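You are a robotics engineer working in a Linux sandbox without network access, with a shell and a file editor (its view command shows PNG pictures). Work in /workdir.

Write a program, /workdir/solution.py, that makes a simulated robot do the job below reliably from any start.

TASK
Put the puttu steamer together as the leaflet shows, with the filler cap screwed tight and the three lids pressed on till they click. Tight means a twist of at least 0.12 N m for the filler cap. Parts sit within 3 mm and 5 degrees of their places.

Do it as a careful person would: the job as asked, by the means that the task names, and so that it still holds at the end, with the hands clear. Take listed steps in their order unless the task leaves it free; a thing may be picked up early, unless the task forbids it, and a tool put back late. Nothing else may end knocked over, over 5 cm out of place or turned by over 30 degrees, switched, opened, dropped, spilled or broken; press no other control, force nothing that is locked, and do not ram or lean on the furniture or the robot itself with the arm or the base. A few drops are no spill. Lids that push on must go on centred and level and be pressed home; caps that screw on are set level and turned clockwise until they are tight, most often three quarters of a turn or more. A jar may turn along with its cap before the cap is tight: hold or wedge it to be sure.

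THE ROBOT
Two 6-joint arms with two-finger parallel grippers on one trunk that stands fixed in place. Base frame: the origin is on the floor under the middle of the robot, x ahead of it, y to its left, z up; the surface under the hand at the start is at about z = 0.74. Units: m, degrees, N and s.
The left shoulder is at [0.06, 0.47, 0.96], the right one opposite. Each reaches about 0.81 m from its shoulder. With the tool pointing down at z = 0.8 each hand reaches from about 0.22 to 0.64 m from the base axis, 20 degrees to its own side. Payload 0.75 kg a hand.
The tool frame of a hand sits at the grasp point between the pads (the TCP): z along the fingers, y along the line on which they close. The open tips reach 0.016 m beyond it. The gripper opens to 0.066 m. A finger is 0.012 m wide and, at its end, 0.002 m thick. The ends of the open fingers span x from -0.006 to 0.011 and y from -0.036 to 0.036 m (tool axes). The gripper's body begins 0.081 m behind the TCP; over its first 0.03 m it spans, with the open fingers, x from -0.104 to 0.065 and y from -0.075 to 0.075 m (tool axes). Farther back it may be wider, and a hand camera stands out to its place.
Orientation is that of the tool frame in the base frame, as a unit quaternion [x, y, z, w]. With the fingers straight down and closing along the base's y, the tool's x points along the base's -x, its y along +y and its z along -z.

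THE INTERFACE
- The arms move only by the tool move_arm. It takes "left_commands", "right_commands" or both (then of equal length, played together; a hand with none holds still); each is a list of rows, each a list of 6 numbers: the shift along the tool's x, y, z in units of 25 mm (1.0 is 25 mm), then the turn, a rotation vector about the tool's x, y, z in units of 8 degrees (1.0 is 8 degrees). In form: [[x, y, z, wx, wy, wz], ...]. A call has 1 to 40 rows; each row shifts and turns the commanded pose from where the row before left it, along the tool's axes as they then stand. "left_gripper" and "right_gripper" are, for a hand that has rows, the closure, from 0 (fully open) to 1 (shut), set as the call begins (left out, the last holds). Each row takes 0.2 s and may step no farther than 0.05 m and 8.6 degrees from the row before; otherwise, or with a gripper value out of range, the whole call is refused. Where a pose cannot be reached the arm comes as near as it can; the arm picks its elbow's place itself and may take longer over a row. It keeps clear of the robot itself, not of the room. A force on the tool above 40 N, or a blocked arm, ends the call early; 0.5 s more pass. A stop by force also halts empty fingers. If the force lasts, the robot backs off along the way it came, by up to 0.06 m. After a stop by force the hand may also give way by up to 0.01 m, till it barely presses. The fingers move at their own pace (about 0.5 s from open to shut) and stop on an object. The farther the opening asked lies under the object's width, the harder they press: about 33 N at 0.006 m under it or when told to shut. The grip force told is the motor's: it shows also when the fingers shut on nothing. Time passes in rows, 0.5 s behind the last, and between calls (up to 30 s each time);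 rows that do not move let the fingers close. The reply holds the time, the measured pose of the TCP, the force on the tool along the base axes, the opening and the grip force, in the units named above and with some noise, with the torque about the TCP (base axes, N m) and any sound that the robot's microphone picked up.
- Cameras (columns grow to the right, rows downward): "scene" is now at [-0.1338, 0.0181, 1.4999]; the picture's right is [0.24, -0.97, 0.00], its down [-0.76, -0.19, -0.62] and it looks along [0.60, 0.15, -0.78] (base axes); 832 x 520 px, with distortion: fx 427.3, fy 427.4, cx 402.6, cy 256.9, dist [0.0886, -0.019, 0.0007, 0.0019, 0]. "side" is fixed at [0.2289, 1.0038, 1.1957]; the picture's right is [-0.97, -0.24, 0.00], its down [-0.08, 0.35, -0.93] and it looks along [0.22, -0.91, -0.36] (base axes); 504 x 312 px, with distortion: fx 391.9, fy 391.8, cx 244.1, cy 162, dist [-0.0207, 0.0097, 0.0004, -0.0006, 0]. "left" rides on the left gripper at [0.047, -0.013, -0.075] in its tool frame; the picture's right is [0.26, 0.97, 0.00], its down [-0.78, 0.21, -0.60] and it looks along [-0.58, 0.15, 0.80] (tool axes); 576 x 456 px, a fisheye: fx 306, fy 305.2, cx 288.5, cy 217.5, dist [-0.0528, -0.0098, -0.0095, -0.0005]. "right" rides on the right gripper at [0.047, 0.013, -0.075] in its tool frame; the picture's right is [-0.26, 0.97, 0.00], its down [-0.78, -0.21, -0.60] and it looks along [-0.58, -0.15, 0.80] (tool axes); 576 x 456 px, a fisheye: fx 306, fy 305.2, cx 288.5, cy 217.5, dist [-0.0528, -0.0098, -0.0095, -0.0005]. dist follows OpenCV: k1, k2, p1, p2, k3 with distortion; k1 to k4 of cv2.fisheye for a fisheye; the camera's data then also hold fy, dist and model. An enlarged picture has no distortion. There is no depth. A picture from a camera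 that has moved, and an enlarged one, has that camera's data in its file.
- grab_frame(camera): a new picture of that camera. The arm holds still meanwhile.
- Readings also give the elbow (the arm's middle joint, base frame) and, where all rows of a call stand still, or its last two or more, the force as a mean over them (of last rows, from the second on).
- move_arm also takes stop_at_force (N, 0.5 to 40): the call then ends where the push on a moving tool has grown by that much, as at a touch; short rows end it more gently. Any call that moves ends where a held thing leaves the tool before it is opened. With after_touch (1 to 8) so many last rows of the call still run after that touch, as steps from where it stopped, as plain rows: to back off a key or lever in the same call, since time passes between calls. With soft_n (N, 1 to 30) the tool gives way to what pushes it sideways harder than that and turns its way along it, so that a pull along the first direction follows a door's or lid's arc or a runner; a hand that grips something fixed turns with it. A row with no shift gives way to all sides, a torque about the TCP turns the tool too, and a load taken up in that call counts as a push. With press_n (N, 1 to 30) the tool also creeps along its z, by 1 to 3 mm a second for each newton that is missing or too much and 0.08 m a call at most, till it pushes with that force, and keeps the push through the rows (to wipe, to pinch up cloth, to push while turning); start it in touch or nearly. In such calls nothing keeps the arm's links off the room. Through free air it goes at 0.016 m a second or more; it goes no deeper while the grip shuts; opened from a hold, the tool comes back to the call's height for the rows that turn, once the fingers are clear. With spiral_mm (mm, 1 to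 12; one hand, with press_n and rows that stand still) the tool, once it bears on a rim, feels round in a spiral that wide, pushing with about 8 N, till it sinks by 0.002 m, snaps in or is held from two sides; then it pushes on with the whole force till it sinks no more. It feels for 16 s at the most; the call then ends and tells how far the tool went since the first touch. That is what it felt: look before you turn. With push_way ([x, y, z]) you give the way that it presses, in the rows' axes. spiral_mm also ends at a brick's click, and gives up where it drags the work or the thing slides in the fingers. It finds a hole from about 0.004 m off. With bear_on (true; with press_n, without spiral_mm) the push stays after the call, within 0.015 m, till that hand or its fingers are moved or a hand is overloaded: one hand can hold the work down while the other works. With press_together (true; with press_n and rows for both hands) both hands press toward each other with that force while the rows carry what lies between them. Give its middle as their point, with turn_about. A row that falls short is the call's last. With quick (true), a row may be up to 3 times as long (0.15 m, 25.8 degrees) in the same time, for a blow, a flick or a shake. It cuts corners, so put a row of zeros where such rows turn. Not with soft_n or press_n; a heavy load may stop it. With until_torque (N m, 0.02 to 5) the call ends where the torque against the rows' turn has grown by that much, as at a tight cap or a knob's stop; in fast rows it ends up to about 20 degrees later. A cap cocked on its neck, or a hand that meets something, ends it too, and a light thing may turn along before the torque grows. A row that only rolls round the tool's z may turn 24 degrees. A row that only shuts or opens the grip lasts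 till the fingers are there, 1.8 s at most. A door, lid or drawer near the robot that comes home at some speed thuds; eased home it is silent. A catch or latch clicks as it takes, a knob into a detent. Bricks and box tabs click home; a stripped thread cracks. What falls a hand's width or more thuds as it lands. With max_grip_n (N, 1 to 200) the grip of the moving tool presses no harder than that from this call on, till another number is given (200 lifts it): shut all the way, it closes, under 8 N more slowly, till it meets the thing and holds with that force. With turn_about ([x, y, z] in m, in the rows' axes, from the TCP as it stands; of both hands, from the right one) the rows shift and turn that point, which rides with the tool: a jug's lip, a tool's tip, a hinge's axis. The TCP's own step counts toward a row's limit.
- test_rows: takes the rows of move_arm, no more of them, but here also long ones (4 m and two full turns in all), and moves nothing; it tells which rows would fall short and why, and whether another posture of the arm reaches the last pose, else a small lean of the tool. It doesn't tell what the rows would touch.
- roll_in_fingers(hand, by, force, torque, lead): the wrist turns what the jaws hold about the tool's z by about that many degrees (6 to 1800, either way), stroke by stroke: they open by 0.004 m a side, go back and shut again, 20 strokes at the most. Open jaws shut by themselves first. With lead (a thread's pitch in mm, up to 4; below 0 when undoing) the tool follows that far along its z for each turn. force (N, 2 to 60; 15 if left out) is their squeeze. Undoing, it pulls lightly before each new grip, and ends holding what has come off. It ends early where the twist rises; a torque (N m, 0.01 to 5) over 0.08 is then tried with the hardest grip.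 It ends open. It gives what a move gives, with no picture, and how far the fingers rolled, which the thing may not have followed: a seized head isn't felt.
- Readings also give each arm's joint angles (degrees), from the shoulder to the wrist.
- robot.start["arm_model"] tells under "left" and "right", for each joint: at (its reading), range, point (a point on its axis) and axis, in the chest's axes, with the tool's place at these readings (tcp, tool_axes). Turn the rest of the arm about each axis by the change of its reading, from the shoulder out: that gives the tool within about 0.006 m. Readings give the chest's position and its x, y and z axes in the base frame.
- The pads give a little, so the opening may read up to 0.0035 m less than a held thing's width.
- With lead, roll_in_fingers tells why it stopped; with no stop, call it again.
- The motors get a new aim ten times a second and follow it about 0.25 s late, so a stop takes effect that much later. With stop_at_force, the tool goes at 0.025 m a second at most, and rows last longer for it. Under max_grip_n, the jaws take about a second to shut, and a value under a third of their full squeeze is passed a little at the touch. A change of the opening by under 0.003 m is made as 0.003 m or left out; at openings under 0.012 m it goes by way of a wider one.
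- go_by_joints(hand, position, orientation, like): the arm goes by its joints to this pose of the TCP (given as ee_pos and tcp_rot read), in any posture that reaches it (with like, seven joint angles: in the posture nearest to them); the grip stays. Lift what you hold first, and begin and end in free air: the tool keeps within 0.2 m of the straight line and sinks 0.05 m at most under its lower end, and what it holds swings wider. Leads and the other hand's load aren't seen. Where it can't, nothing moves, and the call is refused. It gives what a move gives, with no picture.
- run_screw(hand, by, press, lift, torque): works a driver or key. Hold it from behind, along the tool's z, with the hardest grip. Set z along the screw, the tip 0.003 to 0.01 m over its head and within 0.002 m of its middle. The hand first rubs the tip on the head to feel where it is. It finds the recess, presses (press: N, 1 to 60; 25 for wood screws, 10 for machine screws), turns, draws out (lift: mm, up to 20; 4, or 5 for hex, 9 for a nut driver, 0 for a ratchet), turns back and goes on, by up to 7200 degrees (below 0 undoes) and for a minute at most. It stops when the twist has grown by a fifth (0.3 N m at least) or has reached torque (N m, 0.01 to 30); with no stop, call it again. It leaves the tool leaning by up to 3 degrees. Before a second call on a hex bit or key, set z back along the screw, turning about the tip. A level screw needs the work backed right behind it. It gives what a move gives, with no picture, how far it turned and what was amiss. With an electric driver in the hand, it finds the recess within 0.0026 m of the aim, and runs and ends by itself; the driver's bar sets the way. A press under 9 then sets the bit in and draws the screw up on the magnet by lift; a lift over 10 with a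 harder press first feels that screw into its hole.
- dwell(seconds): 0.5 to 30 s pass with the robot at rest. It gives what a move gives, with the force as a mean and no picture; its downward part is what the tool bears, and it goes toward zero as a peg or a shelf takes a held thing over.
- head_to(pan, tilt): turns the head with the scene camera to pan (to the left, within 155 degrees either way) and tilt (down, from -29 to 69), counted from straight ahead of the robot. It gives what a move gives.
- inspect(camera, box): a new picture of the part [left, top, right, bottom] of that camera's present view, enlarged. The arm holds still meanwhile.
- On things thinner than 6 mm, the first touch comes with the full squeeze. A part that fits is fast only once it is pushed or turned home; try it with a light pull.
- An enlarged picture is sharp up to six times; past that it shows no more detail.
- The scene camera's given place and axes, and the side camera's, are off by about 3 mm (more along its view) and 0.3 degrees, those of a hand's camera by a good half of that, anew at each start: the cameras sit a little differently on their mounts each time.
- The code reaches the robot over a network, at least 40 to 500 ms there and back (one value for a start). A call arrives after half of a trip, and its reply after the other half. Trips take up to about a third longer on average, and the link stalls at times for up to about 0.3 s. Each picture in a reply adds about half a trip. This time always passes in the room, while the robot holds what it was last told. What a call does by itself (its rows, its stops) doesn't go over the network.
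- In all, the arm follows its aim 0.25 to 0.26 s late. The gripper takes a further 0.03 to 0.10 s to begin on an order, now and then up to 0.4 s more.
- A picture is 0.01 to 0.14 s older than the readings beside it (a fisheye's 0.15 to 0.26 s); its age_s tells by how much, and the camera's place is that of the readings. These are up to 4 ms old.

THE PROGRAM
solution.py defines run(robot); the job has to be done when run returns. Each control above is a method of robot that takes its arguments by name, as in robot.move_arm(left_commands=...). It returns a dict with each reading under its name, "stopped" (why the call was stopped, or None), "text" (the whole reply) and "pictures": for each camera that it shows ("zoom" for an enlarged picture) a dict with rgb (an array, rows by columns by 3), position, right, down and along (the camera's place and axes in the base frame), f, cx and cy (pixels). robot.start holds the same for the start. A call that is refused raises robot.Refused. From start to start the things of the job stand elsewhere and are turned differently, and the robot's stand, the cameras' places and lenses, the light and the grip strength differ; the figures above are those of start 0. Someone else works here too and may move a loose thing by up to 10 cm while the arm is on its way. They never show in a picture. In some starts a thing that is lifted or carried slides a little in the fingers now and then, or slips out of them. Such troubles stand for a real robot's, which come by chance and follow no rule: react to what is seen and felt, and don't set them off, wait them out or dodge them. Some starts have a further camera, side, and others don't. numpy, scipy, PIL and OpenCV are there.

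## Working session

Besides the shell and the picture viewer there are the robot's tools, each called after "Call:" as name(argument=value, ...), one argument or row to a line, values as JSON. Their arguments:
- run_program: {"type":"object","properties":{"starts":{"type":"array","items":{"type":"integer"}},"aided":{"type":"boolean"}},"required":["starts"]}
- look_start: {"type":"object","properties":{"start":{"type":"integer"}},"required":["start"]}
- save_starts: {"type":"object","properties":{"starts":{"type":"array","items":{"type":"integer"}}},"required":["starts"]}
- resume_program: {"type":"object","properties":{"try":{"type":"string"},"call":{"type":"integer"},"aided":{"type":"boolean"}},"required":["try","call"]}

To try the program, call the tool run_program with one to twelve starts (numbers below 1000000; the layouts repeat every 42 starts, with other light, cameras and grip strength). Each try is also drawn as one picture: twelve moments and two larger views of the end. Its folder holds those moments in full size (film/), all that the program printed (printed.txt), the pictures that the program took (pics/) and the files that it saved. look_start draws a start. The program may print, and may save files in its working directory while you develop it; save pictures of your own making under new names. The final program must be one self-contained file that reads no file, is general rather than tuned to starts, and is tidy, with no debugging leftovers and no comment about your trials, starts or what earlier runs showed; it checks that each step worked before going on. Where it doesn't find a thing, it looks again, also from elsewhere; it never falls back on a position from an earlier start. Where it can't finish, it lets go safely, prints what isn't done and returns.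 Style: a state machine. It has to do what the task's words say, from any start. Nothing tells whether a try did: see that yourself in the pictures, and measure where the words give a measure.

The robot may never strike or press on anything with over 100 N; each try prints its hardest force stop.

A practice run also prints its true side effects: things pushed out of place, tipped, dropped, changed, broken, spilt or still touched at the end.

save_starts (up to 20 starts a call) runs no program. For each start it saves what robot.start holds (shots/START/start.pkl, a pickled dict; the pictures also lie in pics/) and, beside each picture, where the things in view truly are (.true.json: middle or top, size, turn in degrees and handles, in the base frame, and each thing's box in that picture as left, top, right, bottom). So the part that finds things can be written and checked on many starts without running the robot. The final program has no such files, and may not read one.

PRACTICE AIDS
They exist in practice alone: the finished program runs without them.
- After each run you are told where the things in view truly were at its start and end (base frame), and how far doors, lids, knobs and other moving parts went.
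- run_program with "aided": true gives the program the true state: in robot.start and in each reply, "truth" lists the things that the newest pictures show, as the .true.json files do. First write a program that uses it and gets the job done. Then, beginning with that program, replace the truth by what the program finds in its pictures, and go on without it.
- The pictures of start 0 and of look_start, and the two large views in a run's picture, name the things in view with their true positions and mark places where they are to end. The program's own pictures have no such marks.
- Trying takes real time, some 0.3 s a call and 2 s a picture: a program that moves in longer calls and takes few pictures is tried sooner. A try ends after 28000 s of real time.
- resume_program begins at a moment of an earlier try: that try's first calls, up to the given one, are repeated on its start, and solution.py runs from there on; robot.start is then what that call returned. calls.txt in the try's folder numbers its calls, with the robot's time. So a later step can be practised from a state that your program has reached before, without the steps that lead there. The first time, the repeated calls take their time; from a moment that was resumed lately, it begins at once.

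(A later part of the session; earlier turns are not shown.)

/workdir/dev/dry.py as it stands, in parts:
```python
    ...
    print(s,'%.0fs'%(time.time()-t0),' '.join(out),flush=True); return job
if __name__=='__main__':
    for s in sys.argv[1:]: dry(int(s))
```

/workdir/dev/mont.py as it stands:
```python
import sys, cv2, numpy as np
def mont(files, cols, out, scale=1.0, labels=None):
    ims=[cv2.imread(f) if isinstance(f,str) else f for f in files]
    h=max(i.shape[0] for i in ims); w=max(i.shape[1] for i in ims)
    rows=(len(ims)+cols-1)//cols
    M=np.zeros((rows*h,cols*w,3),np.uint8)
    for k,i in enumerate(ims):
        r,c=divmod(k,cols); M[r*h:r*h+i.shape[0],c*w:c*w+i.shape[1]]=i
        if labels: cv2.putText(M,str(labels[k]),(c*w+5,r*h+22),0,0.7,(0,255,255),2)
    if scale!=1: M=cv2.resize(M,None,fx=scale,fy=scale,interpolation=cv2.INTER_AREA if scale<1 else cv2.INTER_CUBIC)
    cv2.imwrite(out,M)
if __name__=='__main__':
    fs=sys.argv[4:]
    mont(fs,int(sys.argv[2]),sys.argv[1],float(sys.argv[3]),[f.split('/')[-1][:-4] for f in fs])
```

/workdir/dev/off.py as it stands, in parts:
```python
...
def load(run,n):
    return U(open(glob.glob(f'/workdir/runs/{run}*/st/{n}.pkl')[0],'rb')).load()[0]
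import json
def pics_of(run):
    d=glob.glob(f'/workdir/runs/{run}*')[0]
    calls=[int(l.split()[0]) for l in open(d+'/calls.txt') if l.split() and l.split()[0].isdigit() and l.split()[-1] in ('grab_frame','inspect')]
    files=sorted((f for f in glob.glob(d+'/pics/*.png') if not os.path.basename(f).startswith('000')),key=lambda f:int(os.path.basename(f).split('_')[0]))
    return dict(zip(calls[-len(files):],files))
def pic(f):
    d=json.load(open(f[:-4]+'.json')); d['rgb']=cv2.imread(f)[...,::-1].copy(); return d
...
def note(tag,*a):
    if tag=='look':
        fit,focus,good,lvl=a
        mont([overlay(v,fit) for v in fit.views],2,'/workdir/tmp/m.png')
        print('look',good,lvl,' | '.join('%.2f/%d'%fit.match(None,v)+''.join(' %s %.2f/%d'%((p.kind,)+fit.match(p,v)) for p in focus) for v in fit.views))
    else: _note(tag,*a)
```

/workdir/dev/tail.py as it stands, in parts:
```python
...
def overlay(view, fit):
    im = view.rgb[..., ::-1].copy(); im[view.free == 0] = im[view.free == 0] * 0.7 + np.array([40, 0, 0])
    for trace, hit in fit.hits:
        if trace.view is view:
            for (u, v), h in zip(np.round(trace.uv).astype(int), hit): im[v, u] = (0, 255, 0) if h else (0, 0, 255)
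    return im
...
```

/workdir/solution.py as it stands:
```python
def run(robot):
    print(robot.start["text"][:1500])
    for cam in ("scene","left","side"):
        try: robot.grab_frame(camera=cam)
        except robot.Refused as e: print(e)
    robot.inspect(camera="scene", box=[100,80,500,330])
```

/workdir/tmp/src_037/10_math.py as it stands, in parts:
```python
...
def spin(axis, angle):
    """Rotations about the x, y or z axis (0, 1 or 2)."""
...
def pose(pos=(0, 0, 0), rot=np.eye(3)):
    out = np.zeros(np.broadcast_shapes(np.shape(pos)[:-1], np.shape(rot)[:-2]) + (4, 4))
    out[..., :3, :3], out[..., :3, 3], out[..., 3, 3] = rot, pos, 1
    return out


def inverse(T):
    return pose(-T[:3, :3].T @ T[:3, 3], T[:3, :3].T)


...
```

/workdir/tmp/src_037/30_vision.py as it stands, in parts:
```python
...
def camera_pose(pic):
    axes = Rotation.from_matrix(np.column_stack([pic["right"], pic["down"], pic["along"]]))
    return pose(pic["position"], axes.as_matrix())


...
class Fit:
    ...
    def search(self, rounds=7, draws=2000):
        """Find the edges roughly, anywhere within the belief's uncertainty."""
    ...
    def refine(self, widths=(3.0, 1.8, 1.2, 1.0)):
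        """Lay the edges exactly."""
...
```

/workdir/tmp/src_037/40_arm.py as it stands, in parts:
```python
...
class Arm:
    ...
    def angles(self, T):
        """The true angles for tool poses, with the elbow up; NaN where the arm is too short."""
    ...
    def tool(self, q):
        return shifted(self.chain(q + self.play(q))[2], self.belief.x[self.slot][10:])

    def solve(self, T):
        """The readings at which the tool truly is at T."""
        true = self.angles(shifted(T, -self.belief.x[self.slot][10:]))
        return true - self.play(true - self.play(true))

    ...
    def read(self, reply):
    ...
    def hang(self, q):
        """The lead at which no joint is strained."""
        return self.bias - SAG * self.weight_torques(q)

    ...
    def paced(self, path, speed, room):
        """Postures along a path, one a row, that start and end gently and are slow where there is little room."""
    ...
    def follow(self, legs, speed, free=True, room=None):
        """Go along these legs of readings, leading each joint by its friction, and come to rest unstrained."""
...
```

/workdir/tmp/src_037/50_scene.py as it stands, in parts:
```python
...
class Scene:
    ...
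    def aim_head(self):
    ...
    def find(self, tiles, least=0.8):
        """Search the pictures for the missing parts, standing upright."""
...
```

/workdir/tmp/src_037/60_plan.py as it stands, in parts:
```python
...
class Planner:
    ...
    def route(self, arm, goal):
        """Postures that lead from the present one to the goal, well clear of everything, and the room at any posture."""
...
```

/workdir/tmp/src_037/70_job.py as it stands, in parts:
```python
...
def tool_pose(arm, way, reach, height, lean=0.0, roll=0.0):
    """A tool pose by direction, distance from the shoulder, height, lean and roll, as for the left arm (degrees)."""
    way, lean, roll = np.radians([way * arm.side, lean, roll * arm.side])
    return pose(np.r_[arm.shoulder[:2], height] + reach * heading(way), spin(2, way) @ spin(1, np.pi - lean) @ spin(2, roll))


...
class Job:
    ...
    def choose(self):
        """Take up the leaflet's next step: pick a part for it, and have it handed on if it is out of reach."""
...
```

Call:
resume_program(
  try="037_start110",
  call=119,
)

```text
start 110: the program ran to its end; ended at 225 s after 4 calls; force stops 1, the hardest at 57 N; side effects: pu sieve is still touched; picture: runs/038_start110/film.png
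truly, at the start (base frame, m): puttu pot middle [0.495, 0.174, 0.794], turned 90.0 degrees; nozzle plate middle [0.497, 0.413, 0.774], turned 8.0 degrees; sealing ring middle [0.323, 0.57, 0.755], turned -178.0 degrees; puttu tube middle [0.57, 0.014, 0.827], turned 90.0 degrees; coir sleeve middle [0.46, 0.014, 0.777], turned 90.0 degrees; stemmed sieve middle [0.598, 0.575, 0.814], turned -32.0 degrees; sealing ring middle [0.35, 0.389, 0.755], turned -161.0 degrees; puttu tube middle [0.568, -0.063, 0.827], turned -100.0 degrees; coir sleeve middle [0.43, -0.099, 0.777], turned -99.0 degrees; stemmed sieve middle [0.491, 0.549, 0.814], turned 90.0 degrees; sealing ring middle [0.347, 0.285, 0.755], turned 90.0 degrees; puttu tube middle [0.575, -0.223, 0.827], turned -19.0 degrees; coir sleeve middle [0.481, -0.208, 0.777], turned 73.0 degrees; stemmed sieve middle [0.411, 0.549, 0.814], turned 90.0 degrees; filler cap middle [0.344, 0.217, 0.759], turned 111.0 degrees; tube lid middle [0.322, 0.042, 0.765], turned -162.0 degrees
truly, at the end (base frame, m): puttu pot middle [0.493, 0.177, 0.794], turned 89.0 degrees; nozzle plate middle [0.492, 0.177, 0.852], turned -58.0 degrees; sealing ring middle [0.323, 0.57, 0.755], turned -178.0 degrees; puttu tube middle [0.57, 0.014, 0.827], turned 90.0 degrees; coir sleeve middle [0.46, 0.014, 0.777], turned 90.0 degrees; stemmed sieve middle [0.598, 0.575, 0.814], turned -32.0 degrees; sealing ring middle [0.35, 0.389, 0.755], turned -161.0 degrees; puttu tube middle [0.567, -0.063, 0.827], turned -100.0 degrees; coir sleeve middle [0.43, -0.099, 0.777], turned -99.0 degrees; stemmed sieve middle [0.491, 0.549, 0.814], turned 90.0 degrees; sealing ring middle [0.347, 0.285, 0.755], turned 90.0 degrees; puttu tube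 middle [0.575, -0.223, 0.827], turned -19.0 degrees; coir sleeve middle [0.481, -0.208, 0.777], turned 73.0 degrees; stemmed sieve middle [0.413, 0.558, 0.816], turned 93.0 degrees; filler cap middle [0.492, 0.177, 0.873], turned -156.0 degrees; tube lid middle [0.322, 0.042, 0.765], turned -162.0 degrees
t: 223.7
left_ee_pos: [0.406, 0.5598, 0.8922]
left_tcp_rot: [0.107, 0.993, 0.009, 0.047]
left_contact_force: [-0.3, -1.6, 2.8]
left_ft_torque: [0.25, -0.08, -0.03]
left_finger_gap: 0.0184
left_grasp_force: 0.0
left_joint angles: [-15.1, 5.2, 0.0, 117.6, 1.2, 51.9, -28.2]
left_elbow: [0.144, 0.4929, 1.2531]
right_ee_pos: [0.3024, -0.5798, 1.069]
right_tcp_rot: [-0.302, 0.953, 0.015, 0.014]
right_contact_force: [0.2, -0.4, 0.5]
right_ft_torque: [0.02, -0.04, 0.01]
right_finger_gap: 0.0659
right_grasp_force: 0.1
right_joint angles: [-26.2, -17.6, 0.0, 106.7, 2.4, 90.9, -61.3]
right_elbow: [0.0299, -0.4551, 1.2641]
left joints allow a turn about the tool's z of: [140.0, -200.0]
chest position: [0.0001, -0.0003, 0.9601]
chest axes: [[1.0, 0.0, 0.0], [0.0, 1.0, 0.0002], [0.0, -0.0002, 1.0]]
head pan, tilt: [8.9, 50.2]
stops so far: 1, the hardest at 57 N
stopped in row 17 (left hand): the force on the tool passed its limit at 57 N (the readings are from after the stop); the commanded pose is now the measured one
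```

```bash
cd /workdir; cp tmp/final_037.py solution.py; sed -n 1,60p runs/037_start110/calls.txt | awk '{printf "%s:%s:%s ",$1,$2,$4}'; echo; ls runs/037_start110/pics | grep png | head -30 | tr '\n' ' '; ls dev; sed -n 1,40p dev/dry.py
```

```text
1:0.9:go_by_joints 2:4.7:move_arm 3:5.6:go_by_joints 4:9.4:move_arm 5:10.8:head_to 6:12.0:dwell 7:12.2:grab_frame 8:12.6:inspect 9:13.0:inspect 10:13.3:inspect 11:13.7:inspect 12:14.1:inspect 13:14.5:inspect 14:16.8:inspect 15:18.4:inspect 16:20.6:inspect 17:21.4:inspect 18:22.1:inspect 19:25.5:go_by_joints 20:29.1:move_arm 21:29.3:grab_frame 22:31.0:go_by_joints 23:34.6:move_arm 24:34.8:grab_frame 25:36.4:go_by_joints 26:39.3:move_arm 27:39.6:grab_frame 28:41.0:go_by_joints 29:44.2:move_arm 30:45.1:go_by_joints 31:48.3:move_arm 32:48.5:grab_frame 33:50.1:go_by_joints 34:53.7:move_arm 35:53.9:grab_frame 36:55.4:go_by_joints 37:58.3:move_arm 38:58.5:grab_frame 39:60.0:go_by_joints 40:63.5:move_arm 41:63.7:grab_frame 42:67.5:move_arm 43:68.9:move_arm 44:71.4:move_arm 45:73.7:move_arm 46:76.8:move_arm 47:79.7:move_arm 48:80.0:grab_frame 49:80.3:inspect 50:83.7:move_arm 51:85.5:move_arm 52:87.2:move_arm 53:89.0:move_arm 54:90.7:move_arm 55:93.2:move_arm 56:95.3:move_arm 57:96.4:move_arm 58:99.2:move_arm 59:100.5:move_arm 60:100.8:grab_frame 
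000_left.png 000_right.png 000_scene.png 000_side.png 009_scene.png 010_zoom.png 011_zoom.png 012_zoom.png 013_zoom.png 014_zoom.png 015_zoom.png 016_zoom.png 017_zoom.png 019_zoom.png 020_zoom.png 021_zoom.png 025_right.png 029_right.png 033_right.png 039_left.png 043_left.png 047_left.png 051_left.png 060_left.png 061_zoom.png 076_left.png 077_zoom.png 081_left.png 089_left.png 090_zoom.png aligns.py
b.sh
base.py
build.py
cal1.py
cal2.py
cal3.py
cal4.py
checks.py
dbg.py
dbg_old.py
dry.py
e1.py
e2.py
e3.py
e4.py
ed.py
fallen.py
final.py
fing.py
fing2.py
fing3.py
fric.py
fric2.py
geo.py
k1.py
k2.py
k3.py
k4.py
l.sh
lean.py
lint.py
mock.py
mont.py
off.py
prof.py
rings.py
s1.py
s2.py
sh.sh
tail.py
topple.py
v1.py
# planning-only dry run on the true layouts
exec(open('/workdir/dev/off.py').read())
import json
NAME={'puttu pot':'pot','nozzle plate':'plate','sealing ring':'ring','puttu tube':'tube','coir sleeve':'sleeve','stemmed sieve':'sieve','filler cap':'cap','tube lid':'lid'}
def truth(s):
    T={}
    for f in glob.glob(f'/workdir/shots/{s%42}/pics/000_*.true.json'):
        for t in json.load(open(f))['things']:
            if t['name'] in NAME: T[(t['name'],tuple(t['centre']))]=(NAME[t['name']],np.array(t['centre']))
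    return list(T.values())
class Fake:
    Refused=RuntimeError
    def __init__(s,st): s.start=st
def note(*a): pass
def dry(s,verbose=False):
    job=Job(Fake(pickle.load(open(f'/workdir/shots/{s}/start.pkl','rb')))); sc=job.scene; sc.board.put(None,pose(UP*.752),spread(0,0))
    for kind,c in truth(s):
        p=[p for p in sc.missing if p.kind==kind][0]; sc.stand(p,c); sc.missing.remove(p); sc.parts.append(p)
    lid=sc.all('lid')[0].pos if sc.all('lid') else np.array([.33,.02,0])
    for k,p in enumerate([p for p in sc.missing if p.kind=='lid']):
        sc.stand(p,(lid[0]-.01,lid[1]-.11*(k+1)-.06*(s%42==18))); sc.missing.remove(p); sc.parts.append(p)
    job.board_area=cv2.convexHull(np.array([p.pos[:2] for p in sc.parts],np.float32))
    for arm in sc.arms:
        arm.sure=True; arm.take_over=lambda:None
        def follow(path,speed=0,free=True,room=None,arm=arm): arm.q=np.array(path[-1]).reshape(-1,6)[-1]; arm.travelled=getattr(arm,'travelled',0)+1
        arm.follow=follow; job.park(arm)
    out=[]; t0=time.time()
    try:
      while job.todo:
        try: job.choose()
        except Trouble as e:
            if not e.remedy or e.remedy()!=job.approach: raise
            out.append('ROOM')
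        arm,part=job.arm,job.part; take=job.way
        for o in sc.arms:
            if o is not arm: job.park(o)
        arm.gap=GRIPS[part.kind].opening*MM; job.travel(arm,take.q[-1])
        arm.q=take.q[0]; part.put(arm,part.T,STANDING); arm.load=part; arm.gap=GRIPS[part.kind].width*MM; job.rise(HOVER); job.mind_load=lambda:None
        job.carry(); put=job.way; arm.q=arm.solve(job.tool_over_seat(put.short)); back=job.seat.stroke+.6*HOVER-put.short
        part.put(job.seat.holder,seat_pose(job.seat)@pose(rot=spin(2,put.yaw)),STANDING); arm.load=None
```

```bash
cd /workdir; cat > dev/surv.py <<'EOF'
# replay the head survey of a run offline: surv.py RUN
exec(open('/workdir/dev/off.py').read())
def survey(run):
    d=glob.glob(f'/workdir/runs/{run}*')[0]
    files=sorted((f for f in glob.glob(d+'/pics/*.png') if not os.path.basename(f).startswith('000')),key=lambda f:int(os.path.basename(f).split('_')[0]))
    class R:
        Refused=RuntimeError; start=pickle.load(open('/workdir/shots/0/start.pkl','rb'))
        def head_to(s,**k): pass
        def dwell(s,**k): pass
        def grab_frame(s,**k):
            f=files.pop(0); s.last=f; return {'pictures':{f[:-4].split('_')[-1]:pic(f)}}
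        inspect=grab_frame
    job=Job(R()); sc=job.scene
    for arm in sc.arms: arm.q=arm.solve(tool_pose(arm,25,0.27,1.07,0,60)); arm.known=None,None
    sc.aim_head(); tiles=sc.tiles()
    return job,tiles
if __name__=='__main__':
    job,tiles=survey(sys.argv[1]); job.scene.find(tiles); print([p.kind for p in job.scene.missing])
    fit=Fit([v for v,_ in tiles],job.scene.parts).refine(); mont([overlay(v,fit) for v in fit.views],2,'/workdir/tmp/m.png')
EOF
python3 dev/surv.py 037_start110
```

```text
confirm pot [0.49 0.18 0.75] (np.float64(0.9958333333333333), 240)
confirm plate [0.5  0.42 0.75] (np.float64(0.9459801645916855), 647)
confirm cap [0.34 0.22 0.75] (np.float64(1.0), 38)
confirm ring [0.35 0.29 0.75] (np.float64(1.0), 103)
confirm ring [0.35 0.39 0.75] (np.float64(0.9936440677966097), 104)
confirm ring [0.32 0.57 0.75] (np.float64(0.9863945578231292), 97)
confirm tube [0.57 0.02 0.75] (np.float64(0.9772247996625901), 253)
confirm tube [ 0.57 -0.06  0.75] (np.float64(0.9802935010482184), 255)
confirm tube [ 0.58 -0.22  0.75] (np.float64(0.9688581314878892), 247)
confirm sleeve [ 0.43 -0.1   0.75] (np.float64(0.98355754857997), 124)
confirm sleeve [ 0.48 -0.2   0.75] (np.float64(0.9746434231378764), 117)
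confirm sleeve [0.46 0.02 0.75] (np.float64(0.9683848797250856), 135)
confirm sieve [0.49 0.55 0.75] (np.float64(0.9919159256265162), 121)
confirm sieve [0.6  0.58 0.75] (np.float64(0.9916247906197657), 116)
confirm sieve [0.41 0.55 0.75] (np.float64(0.9907235621521339), 104)
confirm lid [ 0.32 -0.04  0.75] (np.float64(0.9937421777221529), 96)
confirm lid [0.32 0.04 0.75] (np.float64(1.0000000000000002), 97)
confirm lid [ 0.33 -0.22  0.75] (np.float64(0.9807956104252403), 88)
[]
```

View /workdir/tmp/m.png

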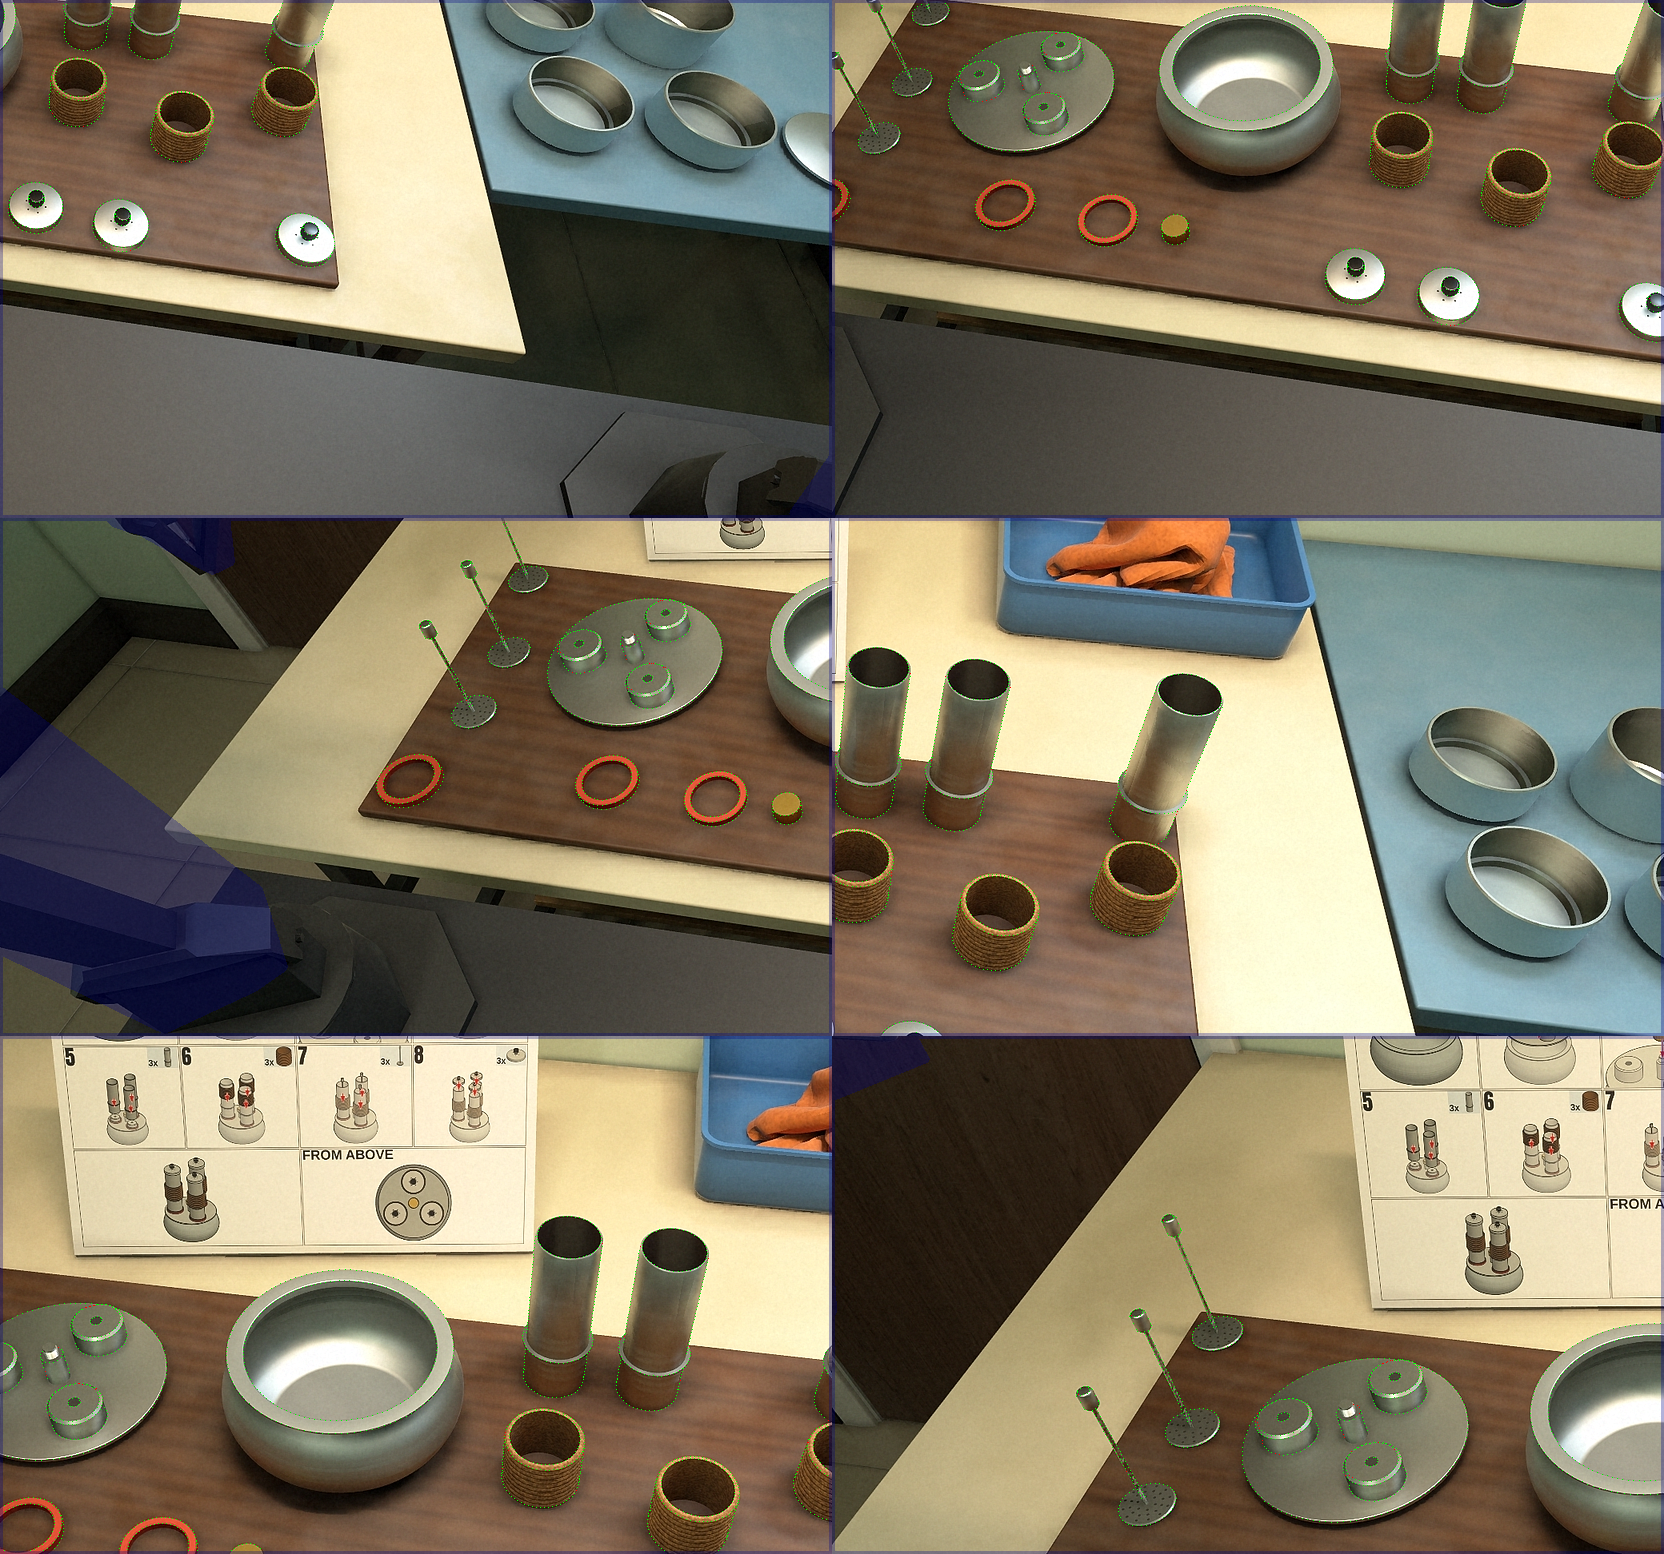

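```bash
cd /workdir; ls runs/037_start110/pics | grep png | sed -n 30,50p | tr '\n' ' '; sed -n 108,135p runs/037_start110/calls.txt | awk '{printf "%s:%s:%s ",$1,$2,$4}'; cat > tmp/t.py <<'EOF'
exec(open('/workdir/dev/surv.py').read().split("if __name__")[0])
def note(*a): pass
job,tiles=survey('037_start110'); sc=job.scene; sc.find(tiles)
P=pics_of('037_start110'); print(P[116]); d=pic(P[116]); arm=sc.left
T=camera_pose(d)@inverse(CAMERA_ON_LEFT_HAND); arm.q=arm.angles(T); print(T[:3,3],np.degrees(arm.q)); arm.gap=.066
pot,plate,cap=[sc.all(k)[0] for k in('pot','plate','cap')]
plate.put(pot,pose(pot.pos+.078*UP,spin(2,np.radians(-58))),SNUG); cap.put(plate,pose(plate.pos+.0365*UP),SNUG)
job.fitted={('plate',0):plate,('cap',0):cap}; job.board_area=1
print(job.choose().__name__, job.part.pos, np.degrees(job.way.q[-1]), arm.tool(job.way.q[-1])[:3,3])
way,room=job.planner.route(arm,job.way.q[-1])
print(np.degrees(way), arm.tool(way)[:,:3,3]*1000)
path=arm.paced(np.vstack([arm.q,way]),0.28,room) if 0 else None
arm.send=lambda aims,**k: globals().update(A=aims)
arm.aim=arm.q+arm.hang(arm.q)
try: arm.follow(way,0.28,room=room)
except Exception as e: print(repr(e))
for k,a in enumerate(A): print(k+1,arm.tool(a)[:3,3]*1000,np.degrees(a),round(room(a[None])[0]*1000))
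EOF
python3 tmp/t.py
```

```text
090_zoom.png 092_left.png 093_zoom.png 108_left.png 119_left.png 130_left.png 144_left.png 145_zoom.png 153_zoom.png 154_zoom.png 155_zoom.png 156_zoom.png 157_zoom.png 158_zoom.png 159_zoom.png 163_left.png 172_left.png 173_zoom.png 189_left.png 190_zoom.png 194_left.png 108:205.3:move_arm 109:206.9:move_arm 110:208.0:move_arm 111:209.1:move_arm 112:210.3:move_arm 113:211.2:move_arm 114:213.6:move_arm 115:215.4:move_arm 116:215.6:grab_frame 117:216.0:inspect 118:218.9:go_by_joints 119:223.7:move_arm 120:224.6:move_arm 121:227.4:move_arm 122:228.3:go_by_joints 123:230.9:move_arm 124:231.1:inspect 125:231.9:inspect 126:232.3:inspect 127:232.7:inspect 128:233.0:inspect 129:233.4:inspect 130:233.7:inspect 131:236.1:go_by_joints 132:239.2:move_arm 133:239.4:grab_frame 134:242.6:move_arm 135:244.0:move_arm /workdir/runs/037_start110/pics/144_left.png
[0.49 0.18 0.93] [-33.47  46.27  52.3   -1.81  80.17  87.05]
approach [0.32 0.57 0.75] [ 26.52  19.45 123.73  -0.    36.82  -3.48] [0.31 0.6  0.81]
[[ -3.48   7.27 106.4   -0.85  65.7   41.66]
 [ 26.52  19.45 123.73  -0.    36.82  -3.48]] [[374.95 448.16 943.26]
 [312.   595.73 808.51]]
AttributeError("'R' object has no attribute 'go_by_joints'")
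1 [494.53 177.36 946.63] [-33.33  44.11  52.35  -1.68  79.87  86.91] 30
2 [495.21 201.4  951.33] [-31.07  41.17  56.43  -1.61  78.78  83.49] 30
3 [491.21 249.6  957.94] [-26.49  35.34  64.69  -1.46  76.57  76.56] 30
4 [478.33 302.13 962.3 ] [-21.31  28.77  74.02  -1.29  74.07  68.73] 30
5 [456.79 351.99 963.2 ] [-16.05  22.1   83.52  -1.12  71.54  60.76] 30
6 [427.15 397.53 960.31] [-10.7   15.32  93.18  -0.95  68.95  52.66] 30
7 [394.32 433.48 954.24] [ -5.8    9.14 102.    -0.79  66.59  45.26] 30
8 [376.02 449.34 949.92] [ -3.34   6.02 106.46  -0.71  65.4   41.52] 30
9 [376.1  465.37 929.59] [ -0.49   8.29 108.11  -0.63  62.66  37.24] 30
10 [372.85 494.72 904.01] [  4.77  10.43 111.15  -0.48  57.6   29.32] 30
11 [368.13 513.32 887.81] [  8.2   11.82 113.14  -0.38  54.3   24.16] 21
12 [361.12 531.96 871.38] [ 11.77  13.27 115.2   -0.28  50.87  18.79] 30
13 [344.29 561.87 844.1 ] [ 17.96  15.78 118.79  -0.1   44.91   9.48] 30
14 [323.82 586.26 820.17] [ 23.75  18.14 122.15   0.06  39.33   0.75] 30
15 [312.13 596.91 808.86] [ 26.66  19.32 123.83   0.15  36.53  -3.62] 30
16 [312.13 596.91 808.86] [ 26.66  19.32 123.83   0.15  36.53  -3.62] 30
17 [312.13 596.91 808.86] [ 26.66  19.32 123.83   0.15  36.53  -3.62] 30
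18 [315.73 597.59 812.83] [ 26.52  18.76 123.45  -0.    36.77  -3.48] 30
```

```bash
cd /workdir; for d in runs/02[5-9]_start* runs/03[1-7]_start*; do if [ -f $d/log.txt ]; then python3 - $d <<'EOF'
import sys,re
d=sys.argv[1]; st=None; out=[]
for l in open(d+'/log.txt'):
    m=re.search(r"state (\w+) \[\('(\w+)', (\d)\)\] (\w+)",l)
    if m: st=m.groups()
    if 'TROUBLE' in l and ('left the' in l or 'slid' in l): out.append(f'{st[1]}{st[2]}/{st[0]}/{st[3][0]}@{l.split()[0]}')
if out: print(d.split('/')[1],out,[l.strip()[:40] for l in open(d+'/printed.txt') if l.startswith(('Not','The st'))])
EOF
fi; done; ls -d runs/02[5-9]_start* runs/03[1567]_start* | wc -l
```

```text
027_start70 ['ring1/hook/l@77'] ['Not done: ring 2, ring 3']
031_start104 ['lid1/grasp/l@502'] ['The steamer is put together.']
031_start74 ['tube0/carry/r@183'] ['The steamer is put together.']
031_start86 ['sieve0/grasp/l@331'] ['The steamer is put together.']
031_start88 ['cap0/grasp/l@53'] ['The steamer is put together.']
033_start50 ['plate0/align/l@37'] ['Not done: plate 1, tube 1, tube 2, tube ']
034_start1 ['tube0/grasp/l@53'] ['The steamer is put together.']
035_start91 ['ring2/grasp/l@202'] ['The steamer is put together.']
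035_start92 ['tube0/carry/l@199'] ['Not done: tube 3, sleeve 1, sleeve 2, sl']
035_start93 ['sleeve0/carry/l@325'] ['Not done: sleeve 3, sieve 1, sieve 2, si']
036_start105 ['ring2/grasp/l@309', 'ring2/hook/l@373'] ['The steamer is put together.']
036_start106 ['ring2/carry/l@169'] ['The steamer is put together.']
036_start109 ['plate0/grasp/l@44'] ['The steamer is put together.']
76
```

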